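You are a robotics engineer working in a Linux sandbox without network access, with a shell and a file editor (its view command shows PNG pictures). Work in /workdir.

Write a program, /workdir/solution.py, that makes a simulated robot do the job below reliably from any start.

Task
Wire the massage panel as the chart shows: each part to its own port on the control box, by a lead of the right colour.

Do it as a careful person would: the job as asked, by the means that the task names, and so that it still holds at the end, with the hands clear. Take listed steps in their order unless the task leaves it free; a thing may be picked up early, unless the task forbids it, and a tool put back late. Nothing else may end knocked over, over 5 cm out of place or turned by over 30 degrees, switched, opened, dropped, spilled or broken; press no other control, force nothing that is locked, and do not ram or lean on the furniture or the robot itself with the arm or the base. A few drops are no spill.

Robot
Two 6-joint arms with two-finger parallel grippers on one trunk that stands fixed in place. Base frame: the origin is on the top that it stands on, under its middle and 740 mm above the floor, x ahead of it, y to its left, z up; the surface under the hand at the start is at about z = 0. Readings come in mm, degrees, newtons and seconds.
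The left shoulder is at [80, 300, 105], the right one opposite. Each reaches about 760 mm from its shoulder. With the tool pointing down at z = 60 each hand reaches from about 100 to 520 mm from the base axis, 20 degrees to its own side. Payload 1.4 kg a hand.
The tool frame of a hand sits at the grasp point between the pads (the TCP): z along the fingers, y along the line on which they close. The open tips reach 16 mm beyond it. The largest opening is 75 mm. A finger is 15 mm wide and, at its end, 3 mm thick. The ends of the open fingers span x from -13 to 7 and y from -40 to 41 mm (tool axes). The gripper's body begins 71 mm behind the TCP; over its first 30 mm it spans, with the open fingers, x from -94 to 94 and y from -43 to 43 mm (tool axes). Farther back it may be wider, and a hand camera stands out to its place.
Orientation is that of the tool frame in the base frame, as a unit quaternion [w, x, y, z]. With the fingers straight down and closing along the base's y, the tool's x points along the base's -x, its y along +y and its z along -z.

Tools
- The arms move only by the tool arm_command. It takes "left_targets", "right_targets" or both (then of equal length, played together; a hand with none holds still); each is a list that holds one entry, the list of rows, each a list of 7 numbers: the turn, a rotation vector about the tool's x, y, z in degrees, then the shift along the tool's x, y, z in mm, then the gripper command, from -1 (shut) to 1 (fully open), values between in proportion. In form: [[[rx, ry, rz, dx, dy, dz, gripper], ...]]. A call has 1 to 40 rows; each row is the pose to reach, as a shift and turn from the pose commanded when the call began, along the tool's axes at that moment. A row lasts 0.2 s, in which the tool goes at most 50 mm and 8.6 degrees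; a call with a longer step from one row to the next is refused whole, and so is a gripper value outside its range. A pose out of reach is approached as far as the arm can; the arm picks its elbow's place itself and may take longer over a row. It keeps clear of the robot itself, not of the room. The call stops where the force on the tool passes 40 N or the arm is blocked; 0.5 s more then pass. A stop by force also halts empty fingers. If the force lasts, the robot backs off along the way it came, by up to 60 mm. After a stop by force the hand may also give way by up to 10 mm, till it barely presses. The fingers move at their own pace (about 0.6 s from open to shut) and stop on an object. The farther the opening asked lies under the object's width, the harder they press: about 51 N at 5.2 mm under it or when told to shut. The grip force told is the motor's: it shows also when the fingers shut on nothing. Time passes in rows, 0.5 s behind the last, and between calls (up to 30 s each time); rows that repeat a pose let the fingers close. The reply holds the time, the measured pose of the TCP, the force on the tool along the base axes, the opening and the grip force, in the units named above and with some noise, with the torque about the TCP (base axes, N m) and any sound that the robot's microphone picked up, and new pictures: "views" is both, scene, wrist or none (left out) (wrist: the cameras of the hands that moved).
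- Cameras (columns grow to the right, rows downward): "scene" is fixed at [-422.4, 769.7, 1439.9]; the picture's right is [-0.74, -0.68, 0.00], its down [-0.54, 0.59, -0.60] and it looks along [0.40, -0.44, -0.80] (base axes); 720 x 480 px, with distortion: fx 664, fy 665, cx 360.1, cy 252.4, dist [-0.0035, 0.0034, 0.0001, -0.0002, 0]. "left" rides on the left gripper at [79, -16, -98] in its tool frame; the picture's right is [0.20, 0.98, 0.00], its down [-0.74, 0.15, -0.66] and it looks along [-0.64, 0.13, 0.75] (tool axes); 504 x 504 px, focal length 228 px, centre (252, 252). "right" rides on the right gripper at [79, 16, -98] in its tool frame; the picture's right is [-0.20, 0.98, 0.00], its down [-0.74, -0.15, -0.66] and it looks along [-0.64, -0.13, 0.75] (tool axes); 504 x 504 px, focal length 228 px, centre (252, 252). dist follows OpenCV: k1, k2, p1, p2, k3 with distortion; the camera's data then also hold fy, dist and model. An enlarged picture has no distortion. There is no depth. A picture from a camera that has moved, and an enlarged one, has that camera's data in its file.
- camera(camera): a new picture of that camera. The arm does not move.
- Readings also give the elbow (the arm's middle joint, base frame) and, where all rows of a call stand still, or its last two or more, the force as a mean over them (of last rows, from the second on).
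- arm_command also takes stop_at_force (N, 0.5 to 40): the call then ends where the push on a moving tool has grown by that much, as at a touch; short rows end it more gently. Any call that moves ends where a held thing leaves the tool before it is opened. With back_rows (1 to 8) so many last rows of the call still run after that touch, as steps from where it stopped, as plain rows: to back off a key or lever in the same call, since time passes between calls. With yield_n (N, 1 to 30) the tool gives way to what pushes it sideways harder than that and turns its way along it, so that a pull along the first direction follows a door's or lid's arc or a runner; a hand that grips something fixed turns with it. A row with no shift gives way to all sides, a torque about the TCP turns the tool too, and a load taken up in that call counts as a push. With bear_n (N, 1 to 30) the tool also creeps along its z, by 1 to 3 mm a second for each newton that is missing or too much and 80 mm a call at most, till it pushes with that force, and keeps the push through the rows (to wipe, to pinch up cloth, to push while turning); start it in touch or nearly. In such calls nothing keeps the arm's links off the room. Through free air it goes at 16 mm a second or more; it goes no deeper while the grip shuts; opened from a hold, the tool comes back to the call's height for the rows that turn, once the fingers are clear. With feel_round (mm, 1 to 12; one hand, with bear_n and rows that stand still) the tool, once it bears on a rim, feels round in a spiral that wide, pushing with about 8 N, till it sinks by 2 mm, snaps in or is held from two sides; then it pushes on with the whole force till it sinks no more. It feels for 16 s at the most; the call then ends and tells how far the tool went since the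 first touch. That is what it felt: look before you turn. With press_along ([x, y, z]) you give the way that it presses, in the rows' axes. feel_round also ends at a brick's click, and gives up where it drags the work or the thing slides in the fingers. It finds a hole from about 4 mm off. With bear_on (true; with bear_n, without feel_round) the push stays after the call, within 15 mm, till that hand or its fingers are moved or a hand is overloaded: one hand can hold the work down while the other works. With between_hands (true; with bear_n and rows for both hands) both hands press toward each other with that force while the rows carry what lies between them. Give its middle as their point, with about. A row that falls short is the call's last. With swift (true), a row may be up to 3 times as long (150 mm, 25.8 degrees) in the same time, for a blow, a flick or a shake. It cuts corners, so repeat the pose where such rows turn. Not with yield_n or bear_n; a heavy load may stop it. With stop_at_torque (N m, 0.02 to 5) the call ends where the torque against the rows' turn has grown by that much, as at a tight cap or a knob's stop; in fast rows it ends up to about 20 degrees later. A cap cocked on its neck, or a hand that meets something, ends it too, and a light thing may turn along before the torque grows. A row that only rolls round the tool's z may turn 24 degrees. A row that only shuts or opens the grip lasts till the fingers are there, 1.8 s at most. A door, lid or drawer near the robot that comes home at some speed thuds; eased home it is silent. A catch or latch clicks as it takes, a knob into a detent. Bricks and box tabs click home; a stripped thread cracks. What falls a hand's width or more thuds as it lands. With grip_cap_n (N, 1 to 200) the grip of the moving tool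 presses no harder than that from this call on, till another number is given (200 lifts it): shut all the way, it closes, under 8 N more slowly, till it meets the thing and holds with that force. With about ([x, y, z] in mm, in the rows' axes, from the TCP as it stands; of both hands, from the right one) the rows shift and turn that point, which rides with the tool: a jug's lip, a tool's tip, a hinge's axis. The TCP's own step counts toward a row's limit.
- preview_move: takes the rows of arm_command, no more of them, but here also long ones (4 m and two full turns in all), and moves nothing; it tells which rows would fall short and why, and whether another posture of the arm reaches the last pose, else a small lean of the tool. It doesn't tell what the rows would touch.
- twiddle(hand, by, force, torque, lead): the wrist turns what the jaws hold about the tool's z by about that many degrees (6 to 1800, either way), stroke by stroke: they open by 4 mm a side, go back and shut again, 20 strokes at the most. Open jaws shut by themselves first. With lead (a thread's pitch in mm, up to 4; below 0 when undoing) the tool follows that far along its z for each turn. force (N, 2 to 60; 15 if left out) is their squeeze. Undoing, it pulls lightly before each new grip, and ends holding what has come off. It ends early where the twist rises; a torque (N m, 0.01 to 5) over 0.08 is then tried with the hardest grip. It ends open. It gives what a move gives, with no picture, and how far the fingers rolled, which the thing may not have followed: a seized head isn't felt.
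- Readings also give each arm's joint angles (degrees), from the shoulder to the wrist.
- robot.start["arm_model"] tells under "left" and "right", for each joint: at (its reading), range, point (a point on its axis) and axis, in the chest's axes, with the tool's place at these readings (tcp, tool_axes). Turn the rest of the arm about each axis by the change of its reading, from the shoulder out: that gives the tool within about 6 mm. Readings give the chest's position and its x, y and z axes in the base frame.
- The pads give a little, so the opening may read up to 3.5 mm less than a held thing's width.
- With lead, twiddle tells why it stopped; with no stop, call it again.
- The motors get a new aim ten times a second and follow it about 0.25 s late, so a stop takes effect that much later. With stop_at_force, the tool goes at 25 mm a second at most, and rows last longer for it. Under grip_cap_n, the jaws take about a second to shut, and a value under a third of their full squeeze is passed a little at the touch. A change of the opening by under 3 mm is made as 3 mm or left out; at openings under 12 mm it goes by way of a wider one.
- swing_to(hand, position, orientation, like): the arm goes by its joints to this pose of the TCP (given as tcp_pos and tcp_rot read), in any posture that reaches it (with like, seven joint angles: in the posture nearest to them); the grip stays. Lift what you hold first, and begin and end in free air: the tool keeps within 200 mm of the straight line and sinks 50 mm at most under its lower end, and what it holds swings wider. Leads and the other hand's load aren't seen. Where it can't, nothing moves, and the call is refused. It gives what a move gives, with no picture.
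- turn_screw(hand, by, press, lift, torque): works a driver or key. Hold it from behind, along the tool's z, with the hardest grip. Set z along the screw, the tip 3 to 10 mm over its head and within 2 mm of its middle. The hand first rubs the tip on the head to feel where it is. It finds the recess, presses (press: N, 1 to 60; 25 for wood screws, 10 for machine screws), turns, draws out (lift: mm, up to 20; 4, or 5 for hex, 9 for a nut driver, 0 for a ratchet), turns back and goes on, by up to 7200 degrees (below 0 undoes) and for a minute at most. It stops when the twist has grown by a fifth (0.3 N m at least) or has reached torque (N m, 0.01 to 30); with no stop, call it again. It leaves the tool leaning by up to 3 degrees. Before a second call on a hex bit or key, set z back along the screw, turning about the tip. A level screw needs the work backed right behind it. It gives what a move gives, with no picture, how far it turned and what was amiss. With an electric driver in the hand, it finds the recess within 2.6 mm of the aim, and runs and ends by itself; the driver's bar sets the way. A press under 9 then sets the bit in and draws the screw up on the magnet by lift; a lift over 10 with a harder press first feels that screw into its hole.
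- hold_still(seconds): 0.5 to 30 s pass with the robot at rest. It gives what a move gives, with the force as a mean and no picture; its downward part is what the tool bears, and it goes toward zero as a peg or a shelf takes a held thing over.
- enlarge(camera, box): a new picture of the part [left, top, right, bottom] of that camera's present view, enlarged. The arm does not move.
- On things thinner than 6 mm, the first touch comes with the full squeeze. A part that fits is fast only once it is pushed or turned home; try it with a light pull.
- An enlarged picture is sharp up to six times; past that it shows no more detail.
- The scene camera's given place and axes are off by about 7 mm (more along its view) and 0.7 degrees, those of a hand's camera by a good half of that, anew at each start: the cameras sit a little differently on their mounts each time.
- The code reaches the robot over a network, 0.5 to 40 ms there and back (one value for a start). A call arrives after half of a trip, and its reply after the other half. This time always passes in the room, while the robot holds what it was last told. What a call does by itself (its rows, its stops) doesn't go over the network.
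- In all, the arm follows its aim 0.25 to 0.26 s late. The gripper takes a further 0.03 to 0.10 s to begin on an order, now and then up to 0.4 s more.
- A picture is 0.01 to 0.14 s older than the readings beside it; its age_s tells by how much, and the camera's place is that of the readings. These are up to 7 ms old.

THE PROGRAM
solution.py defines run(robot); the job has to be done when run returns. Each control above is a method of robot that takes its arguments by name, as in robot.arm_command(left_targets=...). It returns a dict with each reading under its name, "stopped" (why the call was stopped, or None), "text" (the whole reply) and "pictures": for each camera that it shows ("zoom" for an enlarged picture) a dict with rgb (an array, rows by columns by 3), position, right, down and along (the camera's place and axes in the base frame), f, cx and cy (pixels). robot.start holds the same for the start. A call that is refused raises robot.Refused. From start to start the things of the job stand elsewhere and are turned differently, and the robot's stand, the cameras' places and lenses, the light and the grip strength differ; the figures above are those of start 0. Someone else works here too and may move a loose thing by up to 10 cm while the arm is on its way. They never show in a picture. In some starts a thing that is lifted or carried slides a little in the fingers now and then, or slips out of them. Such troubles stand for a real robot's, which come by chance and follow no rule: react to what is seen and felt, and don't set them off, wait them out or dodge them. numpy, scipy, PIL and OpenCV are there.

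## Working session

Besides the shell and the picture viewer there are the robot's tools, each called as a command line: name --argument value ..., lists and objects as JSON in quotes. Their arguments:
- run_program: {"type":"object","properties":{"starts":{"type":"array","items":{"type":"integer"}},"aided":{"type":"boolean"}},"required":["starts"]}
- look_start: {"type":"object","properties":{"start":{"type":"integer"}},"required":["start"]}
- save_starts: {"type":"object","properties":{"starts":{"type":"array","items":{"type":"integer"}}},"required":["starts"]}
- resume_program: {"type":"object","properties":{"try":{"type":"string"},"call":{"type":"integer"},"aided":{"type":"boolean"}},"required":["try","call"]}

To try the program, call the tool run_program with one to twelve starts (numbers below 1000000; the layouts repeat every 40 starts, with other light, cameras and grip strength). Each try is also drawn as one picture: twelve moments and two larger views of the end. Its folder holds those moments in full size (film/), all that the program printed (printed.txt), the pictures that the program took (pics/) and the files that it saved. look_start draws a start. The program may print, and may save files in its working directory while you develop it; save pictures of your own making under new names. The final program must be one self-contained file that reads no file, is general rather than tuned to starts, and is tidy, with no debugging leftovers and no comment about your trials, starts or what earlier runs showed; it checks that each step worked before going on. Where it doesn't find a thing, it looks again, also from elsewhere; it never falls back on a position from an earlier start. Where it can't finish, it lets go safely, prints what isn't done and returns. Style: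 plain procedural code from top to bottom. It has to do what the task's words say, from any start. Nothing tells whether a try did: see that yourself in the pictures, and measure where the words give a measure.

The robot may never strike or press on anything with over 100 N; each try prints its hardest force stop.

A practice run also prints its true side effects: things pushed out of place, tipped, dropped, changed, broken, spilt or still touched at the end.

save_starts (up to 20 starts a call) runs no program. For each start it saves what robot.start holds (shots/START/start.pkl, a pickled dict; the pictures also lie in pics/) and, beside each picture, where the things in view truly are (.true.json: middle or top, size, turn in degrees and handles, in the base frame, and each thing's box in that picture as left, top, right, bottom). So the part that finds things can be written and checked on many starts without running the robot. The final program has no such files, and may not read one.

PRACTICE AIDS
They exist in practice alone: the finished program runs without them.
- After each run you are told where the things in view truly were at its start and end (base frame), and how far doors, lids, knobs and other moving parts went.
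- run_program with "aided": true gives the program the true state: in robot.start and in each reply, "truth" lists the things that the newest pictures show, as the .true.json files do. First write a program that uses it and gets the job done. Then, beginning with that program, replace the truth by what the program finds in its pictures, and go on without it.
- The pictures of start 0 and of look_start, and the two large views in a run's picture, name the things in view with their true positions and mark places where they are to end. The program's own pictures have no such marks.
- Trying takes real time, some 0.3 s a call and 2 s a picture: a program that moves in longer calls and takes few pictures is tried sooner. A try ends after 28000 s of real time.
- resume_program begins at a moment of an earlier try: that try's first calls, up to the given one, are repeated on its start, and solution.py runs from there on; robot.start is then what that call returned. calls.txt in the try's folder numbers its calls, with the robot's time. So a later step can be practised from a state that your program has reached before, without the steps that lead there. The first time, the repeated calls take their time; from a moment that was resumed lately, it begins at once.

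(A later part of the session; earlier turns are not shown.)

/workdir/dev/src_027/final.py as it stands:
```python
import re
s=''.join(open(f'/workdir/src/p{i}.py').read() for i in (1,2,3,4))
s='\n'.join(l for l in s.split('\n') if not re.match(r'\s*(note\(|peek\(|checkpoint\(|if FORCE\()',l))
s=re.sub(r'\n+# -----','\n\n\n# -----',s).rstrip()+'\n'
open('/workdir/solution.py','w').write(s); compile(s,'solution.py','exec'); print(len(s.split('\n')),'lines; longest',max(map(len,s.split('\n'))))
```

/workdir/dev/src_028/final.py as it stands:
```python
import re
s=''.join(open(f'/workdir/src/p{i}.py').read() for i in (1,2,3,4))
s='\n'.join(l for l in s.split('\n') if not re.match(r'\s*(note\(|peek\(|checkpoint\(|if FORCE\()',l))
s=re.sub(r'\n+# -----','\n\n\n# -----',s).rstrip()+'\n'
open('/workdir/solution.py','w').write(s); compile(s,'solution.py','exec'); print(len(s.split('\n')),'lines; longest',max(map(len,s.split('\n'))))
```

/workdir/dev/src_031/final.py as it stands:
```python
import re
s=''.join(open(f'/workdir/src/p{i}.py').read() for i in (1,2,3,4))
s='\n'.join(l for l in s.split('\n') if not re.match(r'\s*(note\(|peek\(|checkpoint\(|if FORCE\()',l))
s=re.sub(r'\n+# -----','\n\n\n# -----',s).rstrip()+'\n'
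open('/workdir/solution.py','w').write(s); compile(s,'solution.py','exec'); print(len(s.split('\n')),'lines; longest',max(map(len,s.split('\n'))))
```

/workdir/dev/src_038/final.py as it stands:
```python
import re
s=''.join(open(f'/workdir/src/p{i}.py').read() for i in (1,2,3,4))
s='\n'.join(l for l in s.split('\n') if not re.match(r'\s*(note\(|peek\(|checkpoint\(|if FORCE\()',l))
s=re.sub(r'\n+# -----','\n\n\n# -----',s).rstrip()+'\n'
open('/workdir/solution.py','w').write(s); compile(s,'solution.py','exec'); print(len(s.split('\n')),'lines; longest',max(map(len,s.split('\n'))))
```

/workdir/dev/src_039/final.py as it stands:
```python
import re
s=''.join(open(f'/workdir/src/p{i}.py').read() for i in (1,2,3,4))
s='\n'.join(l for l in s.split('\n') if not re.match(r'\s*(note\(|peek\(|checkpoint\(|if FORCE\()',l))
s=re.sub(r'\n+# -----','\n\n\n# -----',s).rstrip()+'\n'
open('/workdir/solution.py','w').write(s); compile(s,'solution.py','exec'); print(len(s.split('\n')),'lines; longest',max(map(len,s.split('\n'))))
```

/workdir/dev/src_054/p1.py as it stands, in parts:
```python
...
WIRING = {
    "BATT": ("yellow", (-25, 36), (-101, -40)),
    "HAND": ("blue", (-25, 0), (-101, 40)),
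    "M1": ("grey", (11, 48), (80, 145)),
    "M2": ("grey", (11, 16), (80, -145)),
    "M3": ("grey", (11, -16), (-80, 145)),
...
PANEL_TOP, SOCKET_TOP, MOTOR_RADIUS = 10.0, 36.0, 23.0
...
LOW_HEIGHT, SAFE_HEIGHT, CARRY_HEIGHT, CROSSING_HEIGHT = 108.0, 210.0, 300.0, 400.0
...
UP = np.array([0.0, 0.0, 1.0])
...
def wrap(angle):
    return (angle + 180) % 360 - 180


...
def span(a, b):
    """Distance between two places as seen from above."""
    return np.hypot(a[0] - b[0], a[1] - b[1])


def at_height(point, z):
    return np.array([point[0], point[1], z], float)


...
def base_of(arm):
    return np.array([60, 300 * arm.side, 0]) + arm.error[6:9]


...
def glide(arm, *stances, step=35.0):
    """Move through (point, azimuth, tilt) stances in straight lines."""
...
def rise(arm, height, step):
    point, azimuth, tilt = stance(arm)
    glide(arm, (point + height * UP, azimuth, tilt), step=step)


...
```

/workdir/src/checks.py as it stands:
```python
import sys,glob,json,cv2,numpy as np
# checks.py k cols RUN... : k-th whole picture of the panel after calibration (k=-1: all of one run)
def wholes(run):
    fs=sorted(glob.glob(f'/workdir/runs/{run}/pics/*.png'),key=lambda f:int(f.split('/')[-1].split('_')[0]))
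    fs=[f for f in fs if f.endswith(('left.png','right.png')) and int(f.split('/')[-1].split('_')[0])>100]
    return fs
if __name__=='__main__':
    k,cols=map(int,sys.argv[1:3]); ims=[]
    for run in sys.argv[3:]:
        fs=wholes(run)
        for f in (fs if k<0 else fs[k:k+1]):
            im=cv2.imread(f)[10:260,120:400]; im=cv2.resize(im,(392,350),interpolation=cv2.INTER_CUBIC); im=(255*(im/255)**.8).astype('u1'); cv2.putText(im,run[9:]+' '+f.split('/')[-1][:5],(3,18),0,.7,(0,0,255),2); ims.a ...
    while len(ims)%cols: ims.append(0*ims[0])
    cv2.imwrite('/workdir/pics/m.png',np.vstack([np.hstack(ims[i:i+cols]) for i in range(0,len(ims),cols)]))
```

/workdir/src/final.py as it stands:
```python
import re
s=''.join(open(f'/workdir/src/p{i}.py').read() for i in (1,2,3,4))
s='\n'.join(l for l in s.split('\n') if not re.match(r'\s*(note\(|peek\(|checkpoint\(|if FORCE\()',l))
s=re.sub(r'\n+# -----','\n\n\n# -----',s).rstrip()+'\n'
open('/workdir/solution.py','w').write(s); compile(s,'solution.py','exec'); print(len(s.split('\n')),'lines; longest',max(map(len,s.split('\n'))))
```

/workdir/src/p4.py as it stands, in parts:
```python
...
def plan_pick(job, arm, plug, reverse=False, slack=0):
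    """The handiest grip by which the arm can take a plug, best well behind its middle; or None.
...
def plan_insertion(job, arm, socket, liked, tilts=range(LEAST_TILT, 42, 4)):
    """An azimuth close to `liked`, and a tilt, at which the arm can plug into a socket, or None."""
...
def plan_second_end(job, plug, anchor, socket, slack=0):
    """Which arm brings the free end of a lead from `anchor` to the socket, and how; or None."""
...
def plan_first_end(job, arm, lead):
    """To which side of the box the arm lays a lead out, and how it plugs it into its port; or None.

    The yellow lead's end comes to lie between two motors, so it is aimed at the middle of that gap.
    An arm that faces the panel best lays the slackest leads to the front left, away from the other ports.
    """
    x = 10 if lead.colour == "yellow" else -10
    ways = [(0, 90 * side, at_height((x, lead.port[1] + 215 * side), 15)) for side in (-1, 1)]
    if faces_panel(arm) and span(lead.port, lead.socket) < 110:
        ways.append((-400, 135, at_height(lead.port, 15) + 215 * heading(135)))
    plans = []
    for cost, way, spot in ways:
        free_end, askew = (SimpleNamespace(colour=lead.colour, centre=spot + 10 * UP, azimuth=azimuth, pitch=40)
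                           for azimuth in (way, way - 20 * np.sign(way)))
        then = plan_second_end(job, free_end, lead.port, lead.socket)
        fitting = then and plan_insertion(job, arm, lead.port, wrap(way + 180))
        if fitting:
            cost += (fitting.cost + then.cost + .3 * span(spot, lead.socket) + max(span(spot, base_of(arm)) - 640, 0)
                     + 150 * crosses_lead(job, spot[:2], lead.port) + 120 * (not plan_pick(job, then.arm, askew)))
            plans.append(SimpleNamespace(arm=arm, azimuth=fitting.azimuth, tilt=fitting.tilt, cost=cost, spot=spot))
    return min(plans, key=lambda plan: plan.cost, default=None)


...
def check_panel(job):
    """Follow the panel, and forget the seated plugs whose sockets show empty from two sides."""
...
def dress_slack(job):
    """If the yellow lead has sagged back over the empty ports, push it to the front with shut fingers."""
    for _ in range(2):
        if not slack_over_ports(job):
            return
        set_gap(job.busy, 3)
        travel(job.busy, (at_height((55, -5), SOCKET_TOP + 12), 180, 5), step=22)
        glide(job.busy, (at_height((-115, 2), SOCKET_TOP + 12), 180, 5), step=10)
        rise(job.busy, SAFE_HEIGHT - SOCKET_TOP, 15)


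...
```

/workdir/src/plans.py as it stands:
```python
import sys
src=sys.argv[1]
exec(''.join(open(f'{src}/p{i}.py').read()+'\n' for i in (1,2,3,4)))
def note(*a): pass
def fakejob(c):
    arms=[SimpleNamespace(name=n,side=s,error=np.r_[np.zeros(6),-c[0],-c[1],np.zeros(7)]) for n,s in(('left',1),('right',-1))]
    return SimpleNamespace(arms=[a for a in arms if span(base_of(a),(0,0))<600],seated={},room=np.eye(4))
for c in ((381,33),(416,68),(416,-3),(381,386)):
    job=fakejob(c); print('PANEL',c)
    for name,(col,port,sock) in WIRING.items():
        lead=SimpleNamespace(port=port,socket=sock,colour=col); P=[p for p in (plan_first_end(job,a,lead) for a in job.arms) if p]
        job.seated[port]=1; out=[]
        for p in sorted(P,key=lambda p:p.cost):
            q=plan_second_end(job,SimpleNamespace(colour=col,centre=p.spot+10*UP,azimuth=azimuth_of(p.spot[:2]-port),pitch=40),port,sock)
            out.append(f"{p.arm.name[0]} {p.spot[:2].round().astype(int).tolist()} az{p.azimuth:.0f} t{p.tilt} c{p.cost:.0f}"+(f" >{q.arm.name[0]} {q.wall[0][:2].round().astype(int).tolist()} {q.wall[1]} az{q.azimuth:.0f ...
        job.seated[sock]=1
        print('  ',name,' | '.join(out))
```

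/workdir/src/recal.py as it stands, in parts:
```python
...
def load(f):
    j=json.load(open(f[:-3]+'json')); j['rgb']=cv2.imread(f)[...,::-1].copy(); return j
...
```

```bash
cd /workdir/src; cat > yp.py <<'E'
import sys,pickle
exec(''.join(open(f'/workdir/src/p{i}.py').read()+'\n' for i in (1,2,3,4)))
def note(*a): pass
def fakejob(c):
    arms=[SimpleNamespace(name=n,side=s,error=np.r_[np.zeros(6),-c[0],-c[1],np.zeros(7)]) for n,s in(('left',1),('right',-1))]
    return SimpleNamespace(arms=[a for a in arms if span(base_of(a),(0,0))<600],seated={},room=np.eye(4))
jobs={c:fakejob(c) for c in ((381,33),(416,68),(416,-3))}
for r in ('226','227'):
    jobs[r]=SimpleNamespace(arms=[pickle.load(open(f'/workdir/dev/arm_054_start{r}_{n}.pkl','rb')) for n in ('left','right')],seated={},room=np.eye(4))
col,port,sock=WIRING['BATT']; lead=SimpleNamespace(port=port,socket=sock,colour=col)
for k,job in jobs.items():
  for arm in job.arms:
    print(k,arm.name,base_of(arm).round())
    for x,side in ((10,-1),(10,1),(-10,1)):
        way,spot=90*side,at_height((x,port[1]+215*side),15)
        free_end, askew = (SimpleNamespace(colour=lead.colour, centre=spot + 10 * UP, azimuth=azimuth, pitch=40) for azimuth in (way, way - 20 * np.sign(way)))
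        then = plan_second_end(job, free_end, lead.port, lead.socket)
        fitting = then and plan_insertion(job, arm, lead.port, wrap(way + 180))
        print('   ',x,side,fitting and (fitting.azimuth,fitting.tilt,round(fitting.cost),round(then.cost),round(.3*span(spot,sock)),round(max(span(spot, base_of(arm)) - 640, 0)),120 * (not plan_pick(job, then.arm, askew))))
E
python3 yp.py
```

```text
(381, 33) left [-321.  267.    0.]
    10 -1 (np.int64(90), 17, 0, 25, 53, 0, 0)
    10 1 (np.int64(-110), 17, 20, 49, 93, 0, 0)
    -10 1 (np.int64(-110), 17, 20, 49, 91, 0, 0)
(381, 33) right [-321. -333.    0.]
    10 -1 (np.int64(170), 21, 96, 25, 53, 0, 0)
    10 1 (np.int64(-90), 17, 0, 49, 93, 31, 0)
    -10 1 (np.int64(-90), 17, 0, 49, 91, 22, 0)
(416, 68) left [-356.  232.    0.]
    10 -1 (np.int64(90), 17, 0, 30, 53, 0, 0)
    10 1 (np.int64(-100), 17, 10, 49, 93, 0, 0)
    -10 1 (np.int64(-100), 17, 10, 49, 91, 0, 0)
(416, 68) right [-356. -368.    0.]
    10 -1 (np.int64(200), 29, 146, 30, 53, 0, 0)
    10 1 (np.int64(-90), 29, 45, 49, 93, 79, 0)
    -10 1 (np.int64(-90), 29, 45, 49, 91, 69, 0)
(416, -3) left [-356.  303.    0.]
    10 -1 (np.int64(90), 17, 0, 25, 53, 0, 0)
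    10 1 (np.int64(-110), 17, 20, 49, 93, 0, 0)
    -10 1 (np.int64(-110), 17, 20, 49, 91, 0, 0)
(416, -3) right [-356. -297.    0.]
    10 -1 (np.int64(160), 17, 85, 25, 53, 0, 0)
    10 1 (np.int64(-90), 17, 0, 49, 93, 19, 0)
    -10 1 (np.int64(-90), 17, 0, 49, 91, 8, 0)
226 left [-314.  266.   -5.]
    10 -1 (np.int64(90), 17, 0, 25, 53, 0, 0)
    10 1 (np.int64(-110), 17, 20, 49, 93, 0, 0)
    -10 1 (np.int64(-110), 17, 20, 49, 91, 0, 0)
226 right [-331. -329.   -3.]
    10 -1 (np.int64(180), 21, 102, 25, 53, 0, 0)
    10 1 (np.int64(-90), 17, 9, 49, 93, 33, 0)
    -10 1 (np.int64(-90), 17, 9, 49, 91, 23, 0)
227 left [-330.  262.   -1.]
    10 -1 (np.int64(90), 17, 0, 25, 53, 0, 0)
    10 1 (np.int64(-110), 17, 20, 49, 93, 0, 0)
    -10 1 (np.int64(-110), 17, 20, 49, 91, 0, 0)
227 right [-310. -330.   -7.]
    10 -1 (np.int64(160), 17, 88, 25, 53, 0, 0)
    10 1 (np.int64(-90), 17, 0, 49, 93, 23, 0)
    -10 1 (np.int64(-90), 17, 0, 49, 91, 14, 0)
```

```bash
cd /workdir/src; python3 - <<'E'
s=open('p4.py').read()
def rep(a,b):
    global s
    assert s.count(a)==1,a
    s=s.replace(a,b)
rep('''    The yellow lead's end comes to lie between two motors, so it is aimed at the middle of that gap.
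    An arm''','''    The yellow lead has the most slack, which a twisted plug would throw back over the ports. On the right,
    its end comes to lie between two motors, so it is aimed at the middle of that gap.
    An arm''')
rep('''    x = 10 if lead.colour == "yellow" else -10
    ways = [(0, 90 * side, at_height((x, lead.port[1] + 215 * side), 15)) for side in (-1, 1)]
''','''    yellow = lead.colour == "yellow"
    ways = [(0, 90 * side, at_height((x, lead.port[1] + 215 * side), 15))
            for x, side in ((10 if yellow else -10, -1), (-10, 1))]
''')
rep('''+ 120 * (not plan_pick(job, then.arm, askew)))
''','''+ 120 * (not plan_pick(job, then.arm, askew))
                     + yellow * abs(wrap(fitting.azimuth - way - 180)))
''')
rep('''        glide(job.busy, (at_height((-115, 2), SOCKET_TOP + 12), 180, 5), step=10)
        rise(job.busy, SAFE_HEIGHT - SOCKET_TOP, 15)
''','''        glide(job.busy, (at_height((-107, 3), SOCKET_TOP + 12), 180, 5), step=10)
        rise(job.busy, SAFE_HEIGHT - SOCKET_TOP, 15)
        check_panel(job)
''')
open('p4.py','w').write(s)
E
python3 plans.py /workdir/src > /tmp/plans_3.txt; diff /tmp/plans_new.txt /tmp/plans_3.txt
sed -i 's/^def note(\*a): pass/def note(*a): print(*a)/' comb_test.py; ./ct 054_start226 "'one'"
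```

```text
2c2
<    BATT l [10, -179] az90 t17 c79 >r [-80, -122] 270 az-150 t17 | r [10, 251] az-90 t17 c174 >l [-80, 122] 90 az-195 t17
---
>    BATT l [10, -179] az90 t17 c79 >r [-80, -122] 270 az-150 t17 | r [-10, 251] az-90 t17 c162 >l [-80, 122] 90 az-195 t17
10c10
<    BATT l [10, -179] az90 t17 c84 >r [-80, -122] 270 az-150 t17 | r [10, -179] az200 t29 c230 >r [-80, -122] 270 az-150 t17
---
>    BATT l [10, -179] az90 t17 c84 >r [-80, -122] 270 az-150 t17 | r [-10, 251] az-90 t29 c255 >l [-80, 122] 90 az-195 t17
18c18
<    BATT l [10, -179] az90 t17 c79 >r [-80, -122] 270 az-150 t17 | r [10, 251] az-90 t17 c161 >l [-80, 122] 90 az-195 t17
---
>    BATT l [10, -179] az90 t17 c79 >r [-80, -122] 270 az-150 t17 | r [-10, 251] az-90 t17 c149 >l [-80, 122] 90 az-195 t17
```

resume_program --try "054_start226" --call 150

```text
start 226: the program ran to its end; ended at 242 s after 13 calls; force stops 0; side effects: none; picture: runs/061_start226/film.png
truly, at the start (base frame, mm): grey lead middle [356.0, 253.0, 3.0]; grey plug middle [212.0, 253.0, 6.0], turned -90.0 degrees; grey plug middle [500.0, 253.0, 6.0], turned -90.0 degrees; grey lead middle [356.0, -187.0, 3.0]; grey plug middle [500.0, -187.0, 6.0], turned -90.0 degrees; grey lead middle [386.0, 367.0, 3.0]; grey plug middle [244.0, 346.0, 6.0], turned -81.0 degrees; grey plug middle [529.0, 389.0, 6.0], turned -81.0 degrees; grey lead middle [340.0, -283.0, 3.0]; grey plug middle [198.0, -307.0, 6.0], turned -81.0 degrees; grey plug middle [482.0, -260.0, 6.0], turned -81.0 degrees; red lead middle [342.0, 294.0, 3.0]; red plug middle [199.0, 292.0, 6.0], turned -89.0 degrees; red plug middle [486.0, 295.0, 6.0], turned -89.0 degrees; blue lead middle [356.0, -225.0, 3.0]; blue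 plug middle [502.0, -225.0, 6.0], turned -90.0 degrees
truly, at the end (base frame, mm): grey lead middle [356.0, 253.0, 3.0]; grey plug middle [212.0, 253.0, 6.0], turned -90.0 degrees; grey plug middle [500.0, 253.0, 6.0], turned -90.0 degrees; grey lead middle [356.0, -187.0, 3.0]; grey plug middle [500.0, -187.0, 6.0], turned -90.0 degrees; grey lead middle [386.0, 367.0, 3.0]; grey plug middle [244.0, 346.0, 6.0], turned -81.0 degrees; grey plug middle [529.0, 389.0, 6.0], turned -81.0 degrees; grey lead middle [340.0, -283.0, 3.0]; grey plug middle [198.0, -307.0, 6.0], turned -81.0 degrees; grey plug middle [482.0, -260.0, 6.0], turned -81.0 degrees; red lead middle [342.0, 294.0, 3.0]; red plug middle [199.0, 292.0, 6.0], turned -89.0 degrees; red plug middle [486.0, 295.0, 6.0], turned -89.0 degrees; blue lead middle [356.0, -225.0, 3.0]; blue plug middle [210.0, -225.0, 6.0], turned -90.0 degrees
 sight 1.7629815956860688 0.2982071476394202 0.19401147166418578 0.7359363
panel [-0. -0.] -1.0399314533180913e-17
slack 283
 sight 1.416407133165306 -0.6202252398801802 0.10439152099008511 0.7172017
panel [-0.3 -0.9] -0.08961995067410067
slack 0
```

```bash
cd /workdir/src; ls ../runs/061_start226/pics | grep png | tail; python3 - <<'E'
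import glob,cv2,numpy as np
fs=sorted(glob.glob('/workdir/runs/061_start226/pics/*left.png'))[-4:]
ims=[cv2.resize(cv2.imread(f)[10:260,120:400],(560,500),interpolation=cv2.INTER_CUBIC) for f in (fs[0],fs[-1])]
cv2.imwrite('/workdir/pics/m.png',np.hstack(ims))
E
python3 final.py; cp ../solution.py ../dev/final_062.py; mkdir -p ../dev/src_062; cp p[1-4].py ../dev/src_062/; diff ../dev/final_054.py ../solution.py
```

```text
181_left.png
183_left.png
185_left.png
193_left.png
195_left.png
1785 lines; longest 117
782,786c782,787
<     """Height of the body's middle when a plug rests there with its pin pitched down."""
<     p, r = np.radians(pitch), np.radians(roll)
<     tips = centres + 20 * plug_axis(azimuth, pitch)
<     return np.maximum(ground(centres) + 6 * (abs(np.cos(r)) + abs(np.sin(r))) * np.cos(p) + 9 * abs(np.sin(p)),
<                       ground(tips) + 21 * np.sin(p) + 2.5 * np.cos(p))
---
>     """Height of the body's middle when a plug rests there, on its body, heel or pin, with the pin pitched down."""
>     p, r, axes = np.radians(pitch), np.radians(roll), plug_axis(azimuth, pitch)
>     belly = 6 * (abs(np.cos(r)) + abs(np.sin(r))) * np.cos(p)
>     return np.max([ground(centres) + belly + 9 * abs(np.sin(p)),
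>                    ground(centres - 9 * axes) + belly - 9 * np.sin(p),
>                    ground(centres + 20 * axes) + 21 * np.sin(p) + 2.5 * np.cos(p)], axis=0)
1152c1153,1154
<     The yellow lead's end comes to lie between two motors, so it is aimed at the middle of that gap.
---
>     The yellow lead has the most slack, which a twisted plug would throw back over the ports. On the right,
>     its end comes to lie between two motors, so it is aimed at the middle of that gap.
1155,1156c1157,1159
<     x = 10 if lead.colour == "yellow" else -10
<     ways = [(0, 90 * side, at_height((x, lead.port[1] + 215 * side), 15)) for side in (-1, 1)]
---
>     yellow = lead.colour == "yellow"
>     ways = [(0, 90 * side, at_height((x, lead.port[1] + 215 * side), 15))
>             for x, side in ((10 if yellow else -10, -1), (-10, 1))]
1167c1170,1171
<                      + 150 * crosses_lead(job, spot[:2], lead.port) + 120 * (not plan_pick(job, then.arm, askew)))
---
>                      + 150 * crosses_lead(job, spot[:2], lead.port) + 120 * (not plan_pick(job, then.arm, askew))
>                      + yellow * abs(wrap(fitting.azimuth - way - 180)))
1292a1297,1305
> def slack_over_ports(job):
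>     """True if the yellow lead shows over the right half of the far row of ports, or behind it."""
>     picture = look_at_panel(job, 300, 180)
>     x, y = np.mgrid[5:100, -70:-5]
>     tints = sample(picture, features(picture, .5) - job.busy.table, np.stack([x, y, 0 * x + SOCKET_TOP], axis=-1))
>     yellow = (tints[..., 1:] > .45 * np.array(TINTS["yellow"])).all(axis=-1)
>     return yellow.sum() > 40
> 
> 
1643a1657,1668
> def dress_slack(job):
>     """If the yellow lead has sagged back over the empty ports, push it to the front with shut fingers."""
>     for _ in range(2):
>         if not slack_over_ports(job):
>             return
>         set_gap(job.busy, 3)
>         travel(job.busy, (at_height((55, -5), SOCKET_TOP + 12), 180, 5), step=22)
>         glide(job.busy, (at_height((-107, 3), SOCKET_TOP + 12), 180, 5), step=10)
>         rise(job.busy, SAFE_HEIGHT - SOCKET_TOP, 15)
>         check_panel(job)
> 
> 
1687a1713,1714
>     if lead.colour == "yellow" and set(job.seated) == {lead.port, lead.socket}:
>         dress_slack(job)
```

View /workdir/pics/m.png

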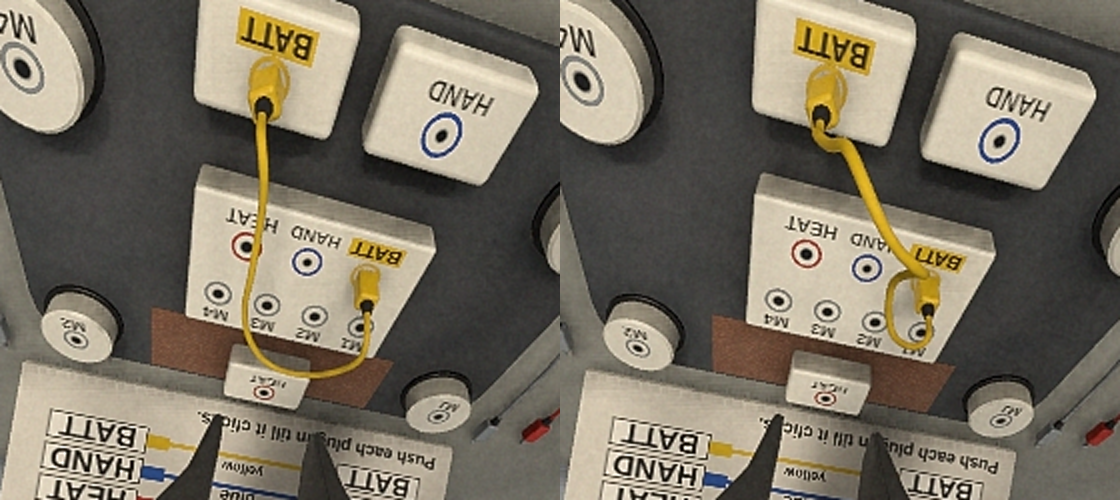

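```bash
cd /workdir/src; sed -i 's/at_height((-107, 3), SOCKET_TOP + 12)/at_height((-115, 2), SOCKET_TOP + 12)/' p4.py; python3 final.py; cp ../solution.py ../dev/final_062.py; cp p[1-4].py ../dev/src_062/; grep -n "note(\|peek(\|checkpoint\|FORCE\|open(\|pickle" ../solution.py; python3 -m pyflakes ../solution.py 2>&1 | head
```

```text
1785 lines; longest 117
python3.13: No module named pyflakes
```

run_program --starts '[266,299,234,235,236,237,238,239,240,241,242,243]'

```text
start 266: the program ran to its end; ended at 1232 s after 887 calls; force stops 0; side effects: none; picture: runs/062_start266/film.png
truly, at the start (base frame, mm): grey lead middle [356.0, 253.0, 3.0]; grey plug middle [212.0, 253.0, 6.0], turned -90.0 degrees; grey plug middle [500.0, 253.0, 6.0], turned -90.0 degrees; grey lead middle [356.0, -187.0, 3.0]; grey plug middle [212.0, -187.0, 6.0], turned -90.0 degrees; grey plug middle [500.0, -187.0, 6.0], turned -90.0 degrees; grey lead middle [386.0, 367.0, 3.0]; grey plug middle [244.0, 346.0, 6.0], turned -81.0 degrees; grey plug middle [529.0, 389.0, 6.0], turned -81.0 degrees; grey lead middle [340.0, -283.0, 3.0]; grey plug middle [198.0, -307.0, 6.0], turned -81.0 degrees; grey plug middle [482.0, -260.0, 6.0], turned -81.0 degrees; red lead middle [342.0, 294.0, 3.0]; red plug middle [199.0, 292.0, 6.0], turned -89.0 degrees; red plug middle [486.0, 295.0, 6.0], turned -89.0 degrees; blue lead middle [356.0, -225.0, 3.0]
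truly, at the end (base frame, mm): grey lead middle [411.0, 138.0, 62.0]; grey plug middle [392.0, 81.0, 47.0], turned -20.0 degrees; grey plug middle [461.0, 178.0, 47.0], turned -17.0 degrees; grey lead middle [368.0, 105.0, 74.0]; grey plug middle [393.0, 17.0, 48.0], turned -1.0 degrees; grey plug middle [301.0, 178.0, 47.0], turned 30.0 degrees; grey lead middle [413.0, -34.0, 64.0]; grey plug middle [392.0, 49.0, 47.0], turned -161.0 degrees; grey plug middle [461.0, -112.0, 47.0], turned -68.0 degrees; grey lead middle [380.0, -81.0, 83.0]; grey plug middle [392.0, -15.0, 47.0], turned -139.0 degrees; grey plug middle [301.0, -112.0, 47.0], turned 137.0 degrees; red lead middle [426.0, 17.0, 57.0]; red plug middle [355.0, -3.0, 48.0], turned -169.0 degrees; red plug middle [476.0, 33.0, 47.0], turned 158.0 degrees; blue lead middle [342.0, 80.0, 66.0]
All seven parts are wired.

start 299: the program ran to its end; ended at 1096 s after 797 calls; force stops 0; side effects: none; picture: runs/062_start299/film.png
truly, at the start (base frame, mm): grey lead middle [356.0, 606.0, 3.0]; grey plug middle [212.0, 606.0, 6.0], turned -90.0 degrees; grey plug middle [500.0, 606.0, 6.0], turned -90.0 degrees; grey lead middle [364.0, 164.0, 3.0]; grey plug middle [221.0, 159.0, 6.0], turned -88.0 degrees; grey plug middle [508.0, 168.0, 6.0], turned -88.0 degrees; grey lead middle [379.0, 676.0, 3.0]; grey plug middle [236.0, 688.0, 6.0], turned -95.0 degrees; grey plug middle [522.0, 663.0, 6.0], turned -95.0 degrees; grey lead middle [434.0, 70.0, 3.0]; grey plug middle [293.0, 41.0, 6.0], turned -79.0 degrees; grey plug middle [575.0, 98.0, 6.0], turned -79.0 degrees; red lead middle [356.0, 645.0, 3.0]; red plug middle [212.0, 644.0, 6.0], turned -90.0 degrees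; red plug middle [500.0, 644.0, 6.0], turned -90.0 degrees; blue lead middle [343.0, 97.0, 3.0]
truly, at the end (base frame, mm): grey lead middle [437.0, 332.0, 65.0]; grey plug middle [392.0, 403.0, 47.0], turned -159.0 degrees; grey plug middle [461.0, 241.0, 47.0], turned -167.0 degrees; grey lead middle [450.0, 488.0, 65.0]; grey plug middle [392.0, 434.0, 47.0], turned -166.0 degrees; grey plug middle [461.0, 531.0, 47.0], turned 46.0 degrees; grey lead middle [336.0, 435.0, 83.0]; grey plug middle [392.0, 370.0, 47.0], turned -161.0 degrees; grey plug middle [301.0, 531.0, 47.0], turned 30.0 degrees; grey lead middle [366.0, 274.0, 69.0]; grey plug middle [392.0, 338.0, 47.0], turned -159.0 degrees; grey plug middle [301.0, 242.0, 47.0], turned 136.0 degrees; red lead middle [422.0, 336.0, 86.0]; red plug middle [356.0, 350.0, 47.0], turned -169.0 degrees; red plug middle [476.0, 386.0, 48.0], turned -2.0 degrees; blue lead middle [317.0, 432.0, 71.0]
All seven parts are wired.

start 234: the program ran to its end; ended at 1226 s after 854 calls; force stops 0; side effects: none; picture: runs/062_start234/film.png
truly, at the start (base frame, mm): grey lead middle [356.0, 253.0, 3.0]; grey plug middle [212.0, 253.0, 6.0], turned -90.0 degrees; grey plug middle [500.0, 253.0, 6.0], turned -90.0 degrees; grey lead middle [356.0, -187.0, 3.0]; grey plug middle [212.0, -187.0, 6.0], turned -90.0 degrees; grey plug middle [500.0, -187.0, 6.0], turned -90.0 degrees; grey lead middle [399.0, 359.0, 3.0]; grey plug middle [543.0, 360.0, 6.0], turned -90.0 degrees; grey lead middle [303.0, -287.0, 3.0]; grey plug middle [160.0, -296.0, 6.0], turned -87.0 degrees; grey plug middle [447.0, -279.0, 6.0], turned -87.0 degrees; red lead middle [356.0, 291.0, 3.0]; red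 plug middle [212.0, 291.0, 6.0], turned -90.0 degrees; red plug middle [500.0, 291.0, 6.0], turned -90.0 degrees; blue lead middle [344.0, -230.0, 3.0]; blue plug middle [198.0, -234.0, 6.0], turned -88.0 degrees
truly, at the end (base frame, mm): grey lead middle [417.0, 139.0, 84.0]; grey plug middle [392.0, 81.0, 47.0], turned -18.0 degrees; grey plug middle [461.0, 178.0, 47.0], turned -15.0 degrees; grey lead middle [358.0, 105.0, 67.0]; grey plug middle [392.0, 17.0, 47.0], turned 1.0 degrees; grey plug middle [301.0, 178.0, 47.0], turned 29.0 degrees; grey lead middle [427.0, -34.0, 58.0]; grey plug middle [392.0, 49.0, 47.0], turned -159.0 degrees; grey plug middle [461.0, -112.0, 47.0], turned -67.0 degrees; grey lead middle [374.0, -81.0, 73.0]; grey plug middle [392.0, -15.0, 47.0], turned -150.0 degrees; grey plug middle [301.0, -112.0, 47.0], turned 136.0 degrees; red lead middle [427.0, 14.0, 56.0]; red plug middle [355.0, -3.0, 48.0], turned -169.0 degrees; red plug middle [476.0, 33.0, 48.0], turned 167.0 degrees; blue lead middle [341.0, 80.0, 64.0]
All seven parts are wired.

start 235: the program ran to its end; ended at 1227 s after 889 calls; force stops 0; side effects: none; picture: runs/062_start235/film.png
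truly, at the start (base frame, mm): grey lead middle [356.0, 253.0, 3.0]; grey plug middle [212.0, 253.0, 6.0], turned -90.0 degrees; grey plug middle [500.0, 253.0, 6.0], turned -90.0 degrees; grey lead middle [356.0, -187.0, 3.0]; grey plug middle [212.0, -187.0, 6.0], turned -90.0 degrees; grey plug middle [500.0, -187.0, 6.0], turned -90.0 degrees; grey lead middle [409.0, 351.0, 3.0]; grey plug middle [270.0, 386.0, 6.0], turned -104.0 degrees; grey plug middle [549.0, 316.0, 6.0], turned -104.0 degrees; grey lead middle [377.0, -278.0, 3.0]; grey plug middle [236.0, -308.0, 6.0], turned -78.0 degrees; grey plug middle [517.0, -248.0, 6.0], turned -78.0 degrees; red lead middle [343.0, 291.0, 3.0]; red plug middle [199.0, 297.0, 6.0], turned -92.0 degrees; red plug middle [487.0, 285.0, 6.0], turned -92.0 degrees; blue lead middle [356.0, -225.0, 3.0]
truly, at the end (base frame, mm): grey lead middle [407.0, 141.0, 64.0]; grey plug middle [392.0, 81.0, 47.0], turned -10.0 degrees; grey plug middle [461.0, 178.0, 47.0], turned -16.0 degrees; grey lead middle [352.0, 102.0, 76.0]; grey plug middle [392.0, 17.0, 47.0], turned 1.0 degrees; grey plug middle [301.0, 178.0, 47.0], turned -60.0 degrees; grey lead middle [436.0, -24.0, 61.0]; grey plug middle [392.0, 49.0, 47.0], turned -160.0 degrees; grey plug middle [461.0, -112.0, 47.0], turned -158.0 degrees; grey lead middle [377.0, -79.0, 75.0]; grey plug middle [392.0, -15.0, 47.0], turned -140.0 degrees; grey plug middle [301.0, -112.0, 47.0], turned 137.0 degrees; red lead middle [428.0, 16.0, 58.0]; red plug middle [355.0, -3.0, 48.0], turned -169.0 degrees; red plug middle [476.0, 33.0, 47.0], turned 167.0 degrees; blue lead middle [337.0, 81.0, 64.0]
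BATT: the plug did not go in.
All seven parts are wired.

start 236: the program ran to its end; ended at 1208 s after 843 calls; force stops 0; side effects: none; picture: runs/062_start236/film.png
truly, at the start (base frame, mm): grey lead middle [356.0, 253.0, 3.0]; grey plug middle [500.0, 253.0, 6.0], turned -90.0 degrees; grey lead middle [356.0, -187.0, 3.0]; grey plug middle [212.0, -187.0, 6.0], turned -90.0 degrees; grey plug middle [500.0, -187.0, 6.0], turned -90.0 degrees; grey lead middle [430.0, 367.0, 3.0]; grey plug middle [288.0, 345.0, 6.0], turned -81.0 degrees; grey plug middle [572.0, 390.0, 6.0], turned -81.0 degrees; grey lead middle [299.0, -247.0, 4.0]; grey plug middle [156.0, -238.0, 6.0], turned -95.0 degrees; grey plug middle [443.0, -260.0, 6.0], turned -98.0 degrees; red lead middle [356.0, 291.0, 3.0]; red plug middle [212.0, 291.0, 6.0], turned -90.0 degrees; red plug middle [500.0, 291.0, 6.0], turned -90.0 degrees; blue lead middle [375.0, -257.0, 3.0]; blue plug middle [234.0, -223.0, 6.0], turned -103.0 degrees
truly, at the end (base frame, mm): grey lead middle [402.0, 139.0, 74.0]; grey plug middle [392.0, 81.0, 48.0], turned -9.0 degrees; grey plug middle [461.0, 178.0, 47.0], turned -18.0 degrees; grey lead middle [367.0, 105.0, 79.0]; grey plug middle [392.0, 17.0, 47.0], turned -1.0 degrees; grey plug middle [301.0, 178.0, 47.0], turned 29.0 degrees; grey lead middle [436.0, -25.0, 61.0]; grey plug middle [392.0, 49.0, 47.0], turned -160.0 degrees; grey plug middle [461.0, -112.0, 47.0], turned -158.0 degrees; grey lead middle [374.0, -80.0, 78.0]; grey plug middle [392.0, -15.0, 48.0], turned -150.0 degrees; grey plug middle [301.0, -112.0, 47.0], turned 137.0 degrees; red lead middle [428.0, 14.0, 57.0]; red plug middle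 [356.0, -3.0, 47.0], turned -169.0 degrees; red plug middle [476.0, 33.0, 47.0], turned 167.0 degrees; blue lead middle [340.0, 81.0, 65.0]
All seven parts are wired.

start 237: the program ran to its end; ended at 1146 s after 832 calls; force stops 0; side effects: none; picture: runs/062_start237/film.png
truly, at the start (base frame, mm): grey lead middle [356.0, 253.0, 3.0]; grey plug middle [212.0, 253.0, 6.0], turned -90.0 degrees; grey plug middle [500.0, 253.0, 6.0], turned -90.0 degrees; grey lead middle [356.0, -187.0, 3.0]; grey plug middle [500.0, -187.0, 6.0], turned -90.0 degrees; grey lead middle [424.0, 339.0, 3.0]; grey plug middle [281.0, 325.0, 6.0], turned -84.0 degrees; grey plug middle [567.0, 354.0, 6.0], turned -84.0 degrees; grey lead middle [350.0, -313.0, 3.0]; grey plug middle [207.0, -325.0, 6.0], turned -85.0 degrees; grey plug middle [493.0, -300.0, 6.0], turned -85.0 degrees; red lead middle [356.0, 291.0, 3.0]; red plug middle [212.0, 291.0, 6.0], turned -90.0 degrees; red plug middle [500.0, 291.0, 6.0], turned -90.0 degrees; blue lead middle [345.0, -221.0, 3.0]; blue plug middle [491.0, -224.0, 6.0], turned -91.0 degrees
truly, at the end (base frame, mm): grey lead middle [409.0, 138.0, 72.0]; grey plug middle [392.0, 81.0, 47.0], turned -19.0 degrees; grey plug middle [461.0, 178.0, 47.0], turned -15.0 degrees; grey lead middle [358.0, 105.0, 67.0]; grey plug middle [392.0, 17.0, 47.0], turned 0.0 degrees; grey plug middle [301.0, 178.0, 47.0], turned 29.0 degrees; grey lead middle [434.0, -25.0, 62.0]; grey plug middle [392.0, 49.0, 47.0], turned -159.0 degrees; grey plug middle [461.0, -112.0, 47.0], turned -158.0 degrees; grey lead middle [375.0, -81.0, 80.0]; grey plug middle [392.0, -15.0, 47.0], turned -150.0 degrees; grey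 plug middle [301.0, -112.0, 47.0], turned 136.0 degrees; red lead middle [427.0, 14.0, 56.0]; red plug middle [355.0, -3.0, 48.0], turned -169.0 degrees; red plug middle [476.0, 33.0, 47.0], turned 167.0 degrees; blue lead middle [340.0, 81.0, 65.0]
All seven parts are wired.

start 238: the program ran to its end; ended at 1232 s after 848 calls; force stops 0; side effects: none; picture: runs/062_start238/film.png
truly, at the start (base frame, mm): grey lead middle [356.0, 253.0, 3.0]; grey plug middle [212.0, 253.0, 6.0], turned -90.0 degrees; grey plug middle [500.0, 253.0, 6.0], turned -90.0 degrees; grey lead middle [356.0, -187.0, 3.0]; grey plug middle [500.0, -187.0, 6.0], turned -90.0 degrees; grey lead middle [281.0, 349.0, 3.0]; grey plug middle [425.0, 353.0, 6.0], turned -88.0 degrees; grey lead middle [391.0, -303.0, 3.0]; grey plug middle [248.0, -292.0, 6.0], turned -94.0 degrees; grey plug middle [535.0, -314.0, 6.0], turned -94.0 degrees; red lead middle [356.0, 291.0, 3.0]; red plug middle [212.0, 291.0, 6.0], turned -90.0 degrees; red plug middle [500.0, 291.0, 6.0], turned -90.0 degrees; blue lead middle [366.0, -243.0, 3.0]; blue plug middle [511.0, -258.0, 6.0], turned -96.0 degrees; yellow lead middle [177.0, 93.0, 3.0]
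truly, at the end (base frame, mm): grey lead middle [426.0, 133.0, 89.0]; grey plug middle [392.0, 81.0, 48.0], turned -19.0 degrees; grey plug middle [461.0, 178.0, 47.0], turned -14.0 degrees; grey lead middle [433.0, -25.0, 65.0]; grey plug middle [392.0, 49.0, 48.0], turned -91.0 degrees; grey plug middle [461.0, -112.0, 47.0], turned -68.0 degrees; grey lead middle [368.0, -72.0, 66.0]; grey plug middle [392.0, -15.0, 47.0], turned -160.0 degrees; grey plug middle [301.0, -113.0, 48.0], turned -134.0 degrees; grey lead middle [366.0, 106.0, 86.0]; grey plug middle [392.0, 17.0, 47.0], turned 0.0 degrees; grey plug middle [301.0, 178.0, 47.0], turned 30.0 degrees; red lead middle [428.0, 15.0, 56.0]; red plug middle [355.0, -3.0, 48.0], turned -169.0 degrees; red plug middle [476.0, 33.0, 47.0], turned 167.0 degrees; blue lead middle [341.0, 79.0, 65.0]
All seven parts are wired.

start 239: the program ran to its end; ended at 1145 s after 807 calls; force stops 0; side effects: none; picture: runs/062_start239/film.png
truly, at the start (base frame, mm): grey lead middle [356.0, 253.0, 3.0]; grey plug middle [212.0, 253.0, 6.0], turned -90.0 degrees; grey plug middle [500.0, 253.0, 6.0], turned -90.0 degrees; grey lead middle [356.0, -187.0, 3.0]; grey plug middle [500.0, -187.0, 6.0], turned -90.0 degrees; grey lead middle [362.0, 374.0, 3.0]; grey plug middle [218.0, 373.0, 6.0], turned -90.0 degrees; grey plug middle [505.0, 375.0, 6.0], turned -90.0 degrees; grey lead middle [333.0, -292.0, 3.0]; grey plug middle [191.0, -314.0, 6.0], turned -81.0 degrees; grey plug middle [475.0, -270.0, 6.0], turned -81.0 degrees; red lead middle [356.0, 291.0, 3.0]; red plug middle [212.0, 291.0, 6.0], turned -90.0 degrees; red plug middle [500.0, 291.0, 6.0], turned -90.0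 degrees; blue lead middle [356.0, -225.0, 3.0]; yellow lead middle [173.0, 58.0, 3.0]
truly, at the end (base frame, mm): grey lead middle [404.0, 142.0, 67.0]; grey plug middle [392.0, 81.0, 48.0], turned -10.0 degrees; grey plug middle [461.0, 178.0, 47.0], turned -17.0 degrees; grey lead middle [357.0, 105.0, 67.0]; grey plug middle [392.0, 17.0, 47.0], turned 1.0 degrees; grey plug middle [301.0, 178.0, 47.0], turned 29.0 degrees; grey lead middle [413.0, -35.0, 62.0]; grey plug middle [392.0, 49.0, 47.0], turned -161.0 degrees; grey plug middle [461.0, -112.0, 47.0], turned -69.0 degrees; grey lead middle [370.0, -84.0, 72.0]; grey plug middle [392.0, -15.0, 47.0], turned -150.0 degrees; grey plug middle [301.0, -112.0, 47.0], turned 136.0 degrees; red lead middle [430.0, 18.0, 57.0]; red plug middle [356.0, -3.0, 47.0], turned -169.0 degrees; red plug middle [476.0, 33.0, 47.0], turned 157.0 degrees; blue lead middle [341.0, 80.0, 64.0]
M2: the free end can't be had.
All seven parts are wired.

start 240: the program ran to its end; ended at 1271 s after 883 calls; force stops 0; side effects: none; picture: runs/062_start240/film.png
truly, at the start (base frame, mm): grey lead middle [356.0, 253.0, 3.0]; grey plug middle [212.0, 253.0, 6.0], turned -90.0 degrees; grey plug middle [500.0, 253.0, 6.0], turned -90.0 degrees; grey lead middle [356.0, -187.0, 3.0]; grey plug middle [500.0, -187.0, 6.0], turned -90.0 degrees; grey lead middle [319.0, 356.0, 3.0]; grey plug middle [177.0, 330.0, 6.0], turned -80.0 degrees; grey plug middle [460.0, 381.0, 6.0], turned -80.0 degrees; grey lead middle [302.0, -302.0, 3.0]; grey plug middle [159.0, -296.0, 6.0], turned -92.0 degrees; grey plug middle [446.0, -308.0, 6.0], turned -92.0 degrees; red lead middle [356.0, 291.0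, 3.0]; red plug middle [212.0, 291.0, 6.0], turned -90.0 degrees; red plug middle [500.0, 291.0, 6.0], turned -90.0 degrees; blue lead middle [382.0, -230.0, 3.0]; blue plug middle [236.0, -226.0, 6.0], turned -92.0 degrees
truly, at the end (base frame, mm): grey lead middle [409.0, 141.0, 73.0]; grey plug middle [392.0, 81.0, 47.0], turned -20.0 degrees; grey plug middle [461.0, 178.0, 48.0], turned -17.0 degrees; grey lead middle [358.0, 106.0, 68.0]; grey plug middle [392.0, 17.0, 47.0], turned 1.0 degrees; grey plug middle [301.0, 178.0, 47.0], turned 29.0 degrees; grey lead middle [436.0, -25.0, 61.0]; grey plug middle [392.0, 49.0, 47.0], turned -160.0 degrees; grey plug middle [461.0, -112.0, 47.0], turned -158.0 degrees; grey lead middle [376.0, -79.0, 73.0]; grey plug middle [392.0, -15.0, 47.0], turned -150.0 degrees; grey plug middle [302.0, -112.0, 48.0], turned 137.0 degrees; red lead middle [427.0, 17.0, 56.0]; red plug middle [355.0, -3.0, 48.0], turned -169.0 degrees; red plug middle [476.0, 33.0, 48.0], turned 167.0 degrees; blue lead middle [341.0, 80.0, 65.0]
BATT: the plug did not go in.
All seven parts are wired.

start 241: the program ran to its end; ended at 1129 s after 811 calls; force stops 0; side effects: none; picture: runs/062_start241/film.png
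truly, at the start (base frame, mm): grey lead middle [356.0, 253.0, 3.0]; grey plug middle [212.0, 253.0, 6.0], turned -90.0 degrees; grey plug middle [500.0, 253.0, 6.0], turned -90.0 degrees; grey lead middle [356.0, -187.0, 3.0]; grey plug middle [500.0, -187.0, 6.0], turned -90.0 degrees; grey lead middle [439.0, 346.0, 3.0]; grey plug middle [295.0, 341.0, 6.0], turned -88.0 degrees; grey plug middle [582.0, 351.0, 6.0], turned -88.0 degrees; grey lead middle [358.0, -305.0, 3.0]; grey plug middle [223.0, -255.0, 6.0], turned -110.0 degrees; grey plug middle [493.0, -354.0, 6.0], turned -110.0 degrees; red lead middle [338.0, 290.0, 3.0]; red plug middle [194.0, 292.0, 6.0], turned -91.0 degrees; red plug middle [482.0, 288.0, 6.0], turned -91.0 degrees; blue lead middle [356.0, -225.0, 3.0]; blue plug middle [502.0, -225.0, 6.0], turned -90.0 degrees
truly, at the end (base frame, mm): grey lead middle [404.0, 143.0, 68.0]; grey plug middle [392.0, 81.0, 47.0], turned -10.0 degrees; grey plug middle [461.0, 178.0, 48.0], turned -16.0 degrees; grey lead middle [357.0, 105.0, 68.0]; grey plug middle [392.0, 17.0, 47.0], turned 1.0 degrees; grey plug middle [301.0, 178.0, 47.0], turned 29.0 degrees; grey lead middle [415.0, -34.0, 64.0]; grey plug middle [392.0, 49.0, 47.0], turned -160.0 degrees; grey plug middle [461.0, -112.0, 48.0], turned -79.0 degrees; grey lead middle [381.0, -81.0, 83.0]; grey plug middle [392.0, -15.0, 48.0], turned -129.0 degrees; grey plug middle [302.0, -112.0, 48.0], turned 137.0 degrees; red lead middle [429.0, 12.0, 57.0]; red plug middle [356.0, -3.0, 47.0], turned -169.0 degrees; red plug middle [476.0, 33.0, 48.0], turned 147.0 degrees; blue lead middle [338.0, 82.0, 65.0]
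All seven parts are wired.

start 242: the program ran to its end; ended at 1135 s after 801 calls; force stops 0; side effects: none; picture: runs/062_start242/film.png
truly, at the start (base frame, mm): grey lead middle [391.0, 288.0, 3.0]; grey plug middle [248.0, 288.0, 6.0], turned -90.0 degrees; grey plug middle [535.0, 288.0, 6.0], turned -90.0 degrees; grey lead middle [391.0, -152.0, 3.0]; grey plug middle [248.0, -152.0, 6.0], turned -90.0 degrees; grey plug middle [535.0, -152.0, 6.0], turned -90.0 degrees; grey lead middle [349.0, 375.0, 3.0]; grey plug middle [492.0, 373.0, 6.0], turned -91.0 degrees; grey lead middle [349.0, -256.0, 3.0]; grey plug middle [205.0, -258.0, 6.0], turned -89.0 degrees; grey plug middle [493.0, -254.0, 6.0], turned -89.0 degrees; red lead middle [391.0, 326.0, 3.0]; red plug middle [248.0, 326.0, 6.0], turned -90.0 degrees; red plug middle [535.0, 326.0, 6.0], turned -90.0 degrees; blue lead middle [394.0, -196.0, 3.0]; blue plug middle [248.0, -202.0, 6.0], turned -87.0 degrees
truly, at the end (base frame, mm): grey lead middle [442.0, 172.0, 64.0]; grey plug middle [427.0, 116.0, 47.0], turned -9.0 degrees; grey plug middle [496.0, 213.0, 47.0], turned -15.0 degrees; grey lead middle [403.0, 140.0, 78.0]; grey plug middle [428.0, 52.0, 47.0], turned -1.0 degrees; grey plug middle [336.0, 213.0, 47.0], turned 29.0 degrees; grey lead middle [455.0, 2.0, 65.0]; grey plug middle [427.0, 84.0, 47.0], turned -161.0 degrees; grey plug middle [496.0, -76.0, 47.0], turned -107.0 degrees; grey lead middle [416.0, -38.0, 85.0]; grey plug middle [427.0, 20.0, 47.0], turned -80.0 degrees; grey plug middle [337.0, -77.0, 47.0], turned 136.0 degrees; red lead middle [472.0, 44.0, 55.0]; red plug middle [391.0, 32.0, 48.0], turned -169.0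 degrees; red plug middle [511.0, 68.0, 48.0], turned 147.0 degrees; blue lead middle [377.0, 115.0, 65.0]
M1: the fingers missed the plug.
All seven parts are wired.

start 243: the program ran to its end; ended at 1083 s after 774 calls; force stops 0; side effects: none; picture: runs/062_start243/film.png
truly, at the start (base frame, mm): grey lead middle [391.0, 218.0, 3.0]; grey plug middle [248.0, 217.0, 6.0], turned -90.0 degrees; grey plug middle [535.0, 217.0, 6.0], turned -90.0 degrees; grey lead middle [391.0, -222.0, 3.0]; grey plug middle [248.0, -223.0, 6.0], turned -90.0 degrees; grey lead middle [440.0, 324.0, 3.0]; grey plug middle [300.0, 356.0, 6.0], turned -103.0 degrees; grey plug middle [580.0, 291.0, 6.0], turned -103.0 degrees; grey lead middle [373.0, -307.0, 3.0]; grey plug middle [230.0, -301.0, 6.0], turned -92.0 degrees; grey plug middle [517.0, -313.0, 6.0], turned -92.0 degrees; red lead middle [391.0, 256.0, 3.0]; red plug middle [248.0, 256.0, 6.0], turned -90.0 degrees; red plug middle [535.0, 256.0, 6.0], turned -90.0 degrees; blue lead middle [391.0, -260.0, 3.0]; blue plug middle [245.0, -261.0, 6.0], turned -90.0 degrees
truly, at the end (base frame, mm): grey lead middle [476.0, 85.0, 100.0]; grey plug middle [427.0, 46.0, 47.0], turned -28.0 degrees; grey plug middle [496.0, 142.0, 47.0], turned -5.0 degrees; grey lead middle [396.0, 71.0, 69.0]; grey plug middle [427.0, -18.0, 47.0], turned 1.0 degrees; grey plug middle [336.0, 142.0, 47.0], turned 29.0 degrees; grey lead middle [453.0, -69.0, 60.0]; grey plug middle [427.0, 13.0, 48.0], turned -161.0 degrees; grey plug middle [496.0, -147.0, 47.0], turned -87.0 degrees; grey lead middle [407.0, -117.0, 71.0]; grey plug middle [427.0, -51.0, 47.0], turned -150.0 degrees; grey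 plug middle [336.0, -147.0, 47.0], turned 137.0 degrees; red lead middle [471.0, -26.0, 58.0]; red plug middle [391.0, -38.0, 47.0], turned -169.0 degrees; red plug middle [511.0, -3.0, 48.0], turned 157.0 degrees; blue lead middle [375.0, 46.0, 63.0]
All seven parts are wired.
```

```bash
cd /workdir/src; cat ends.py; python3 ends.py 3 062_start{266,299,234,235,236,237}; cp ../pics/m.png ../pics/m1.png; python3 ends.py 3 062_start{238,239,240,241,242,243}; cp ../pics/m.png ../pics/m2.png; python3 yl.py 062
```

```text
import sys,glob,cv2,numpy as np
ims=[]
for run in sys.argv[2:]:
    f=max((f for f in glob.glob(f'/workdir/runs/{run}/pics/*.png') if f.endswith(('left.png','right.png'))),key=lambda f:int(f.split('/')[-1].split('_')[0]))
    im=cv2.imread(f)[0:290,40:460]; im=cv2.resize(im,(630,435),interpolation=cv2.INTER_CUBIC); im=(255*(im/255)**.8).astype('u1'); cv2.putText(im,run[9:],(3,18),0,.7,(0,0,255),2); ims.append(im)
cols=int(sys.argv[1])
while len(ims)%cols: ims.append(0*ims[0])
cv2.imwrite('/workdir/pics/m.png',np.vstack([np.hstack(ims[i:i+cols]) for i in range(0,len(ims),cols)]))
234 [381, 33] pick[-197, 174]  93 | port l 92 | pick[-5, -129]  -64
235 [381, 33] pick[-261, 126]  129 | port r 110
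236 [381, 33] pick[-243, 148]  125 | port l 90 | pick[15, -201]  -118 | batt r -153
237 [381, 33] pick[-132, 110]  76 | port l 87 | pick[-26, -209]  -115 | batt r -153
238 [381, 33] pick[-153, -76]  -81 | port r -87 | pick[-26, 235]  75 | batt l 163
239 [381, 33] pick[-221, 168]  118 | port l 89 | pick[-10, -151]  -68 | batt r -151
240 [381, 33] pick[-255, 142]  128
241 [381, 33] pick[-247, 77]  134 | port l 89 | pick[-23, -215]  -91
242 [416, 68] pick[-16, -165]  -78 | batt r -150
243 [416, -3] pick[-184, 129]  100 | port l 93 | pick[-5, -143]  -73 | batt r -153
266 [381, 33] pick[-169, -122]  -96 | port r -89 | pick[-28, 229]  95
299 [381, 386] pick[-155, -155]  -70 | port l -48 | pick[-195, 186]  146 | batt l 162
```

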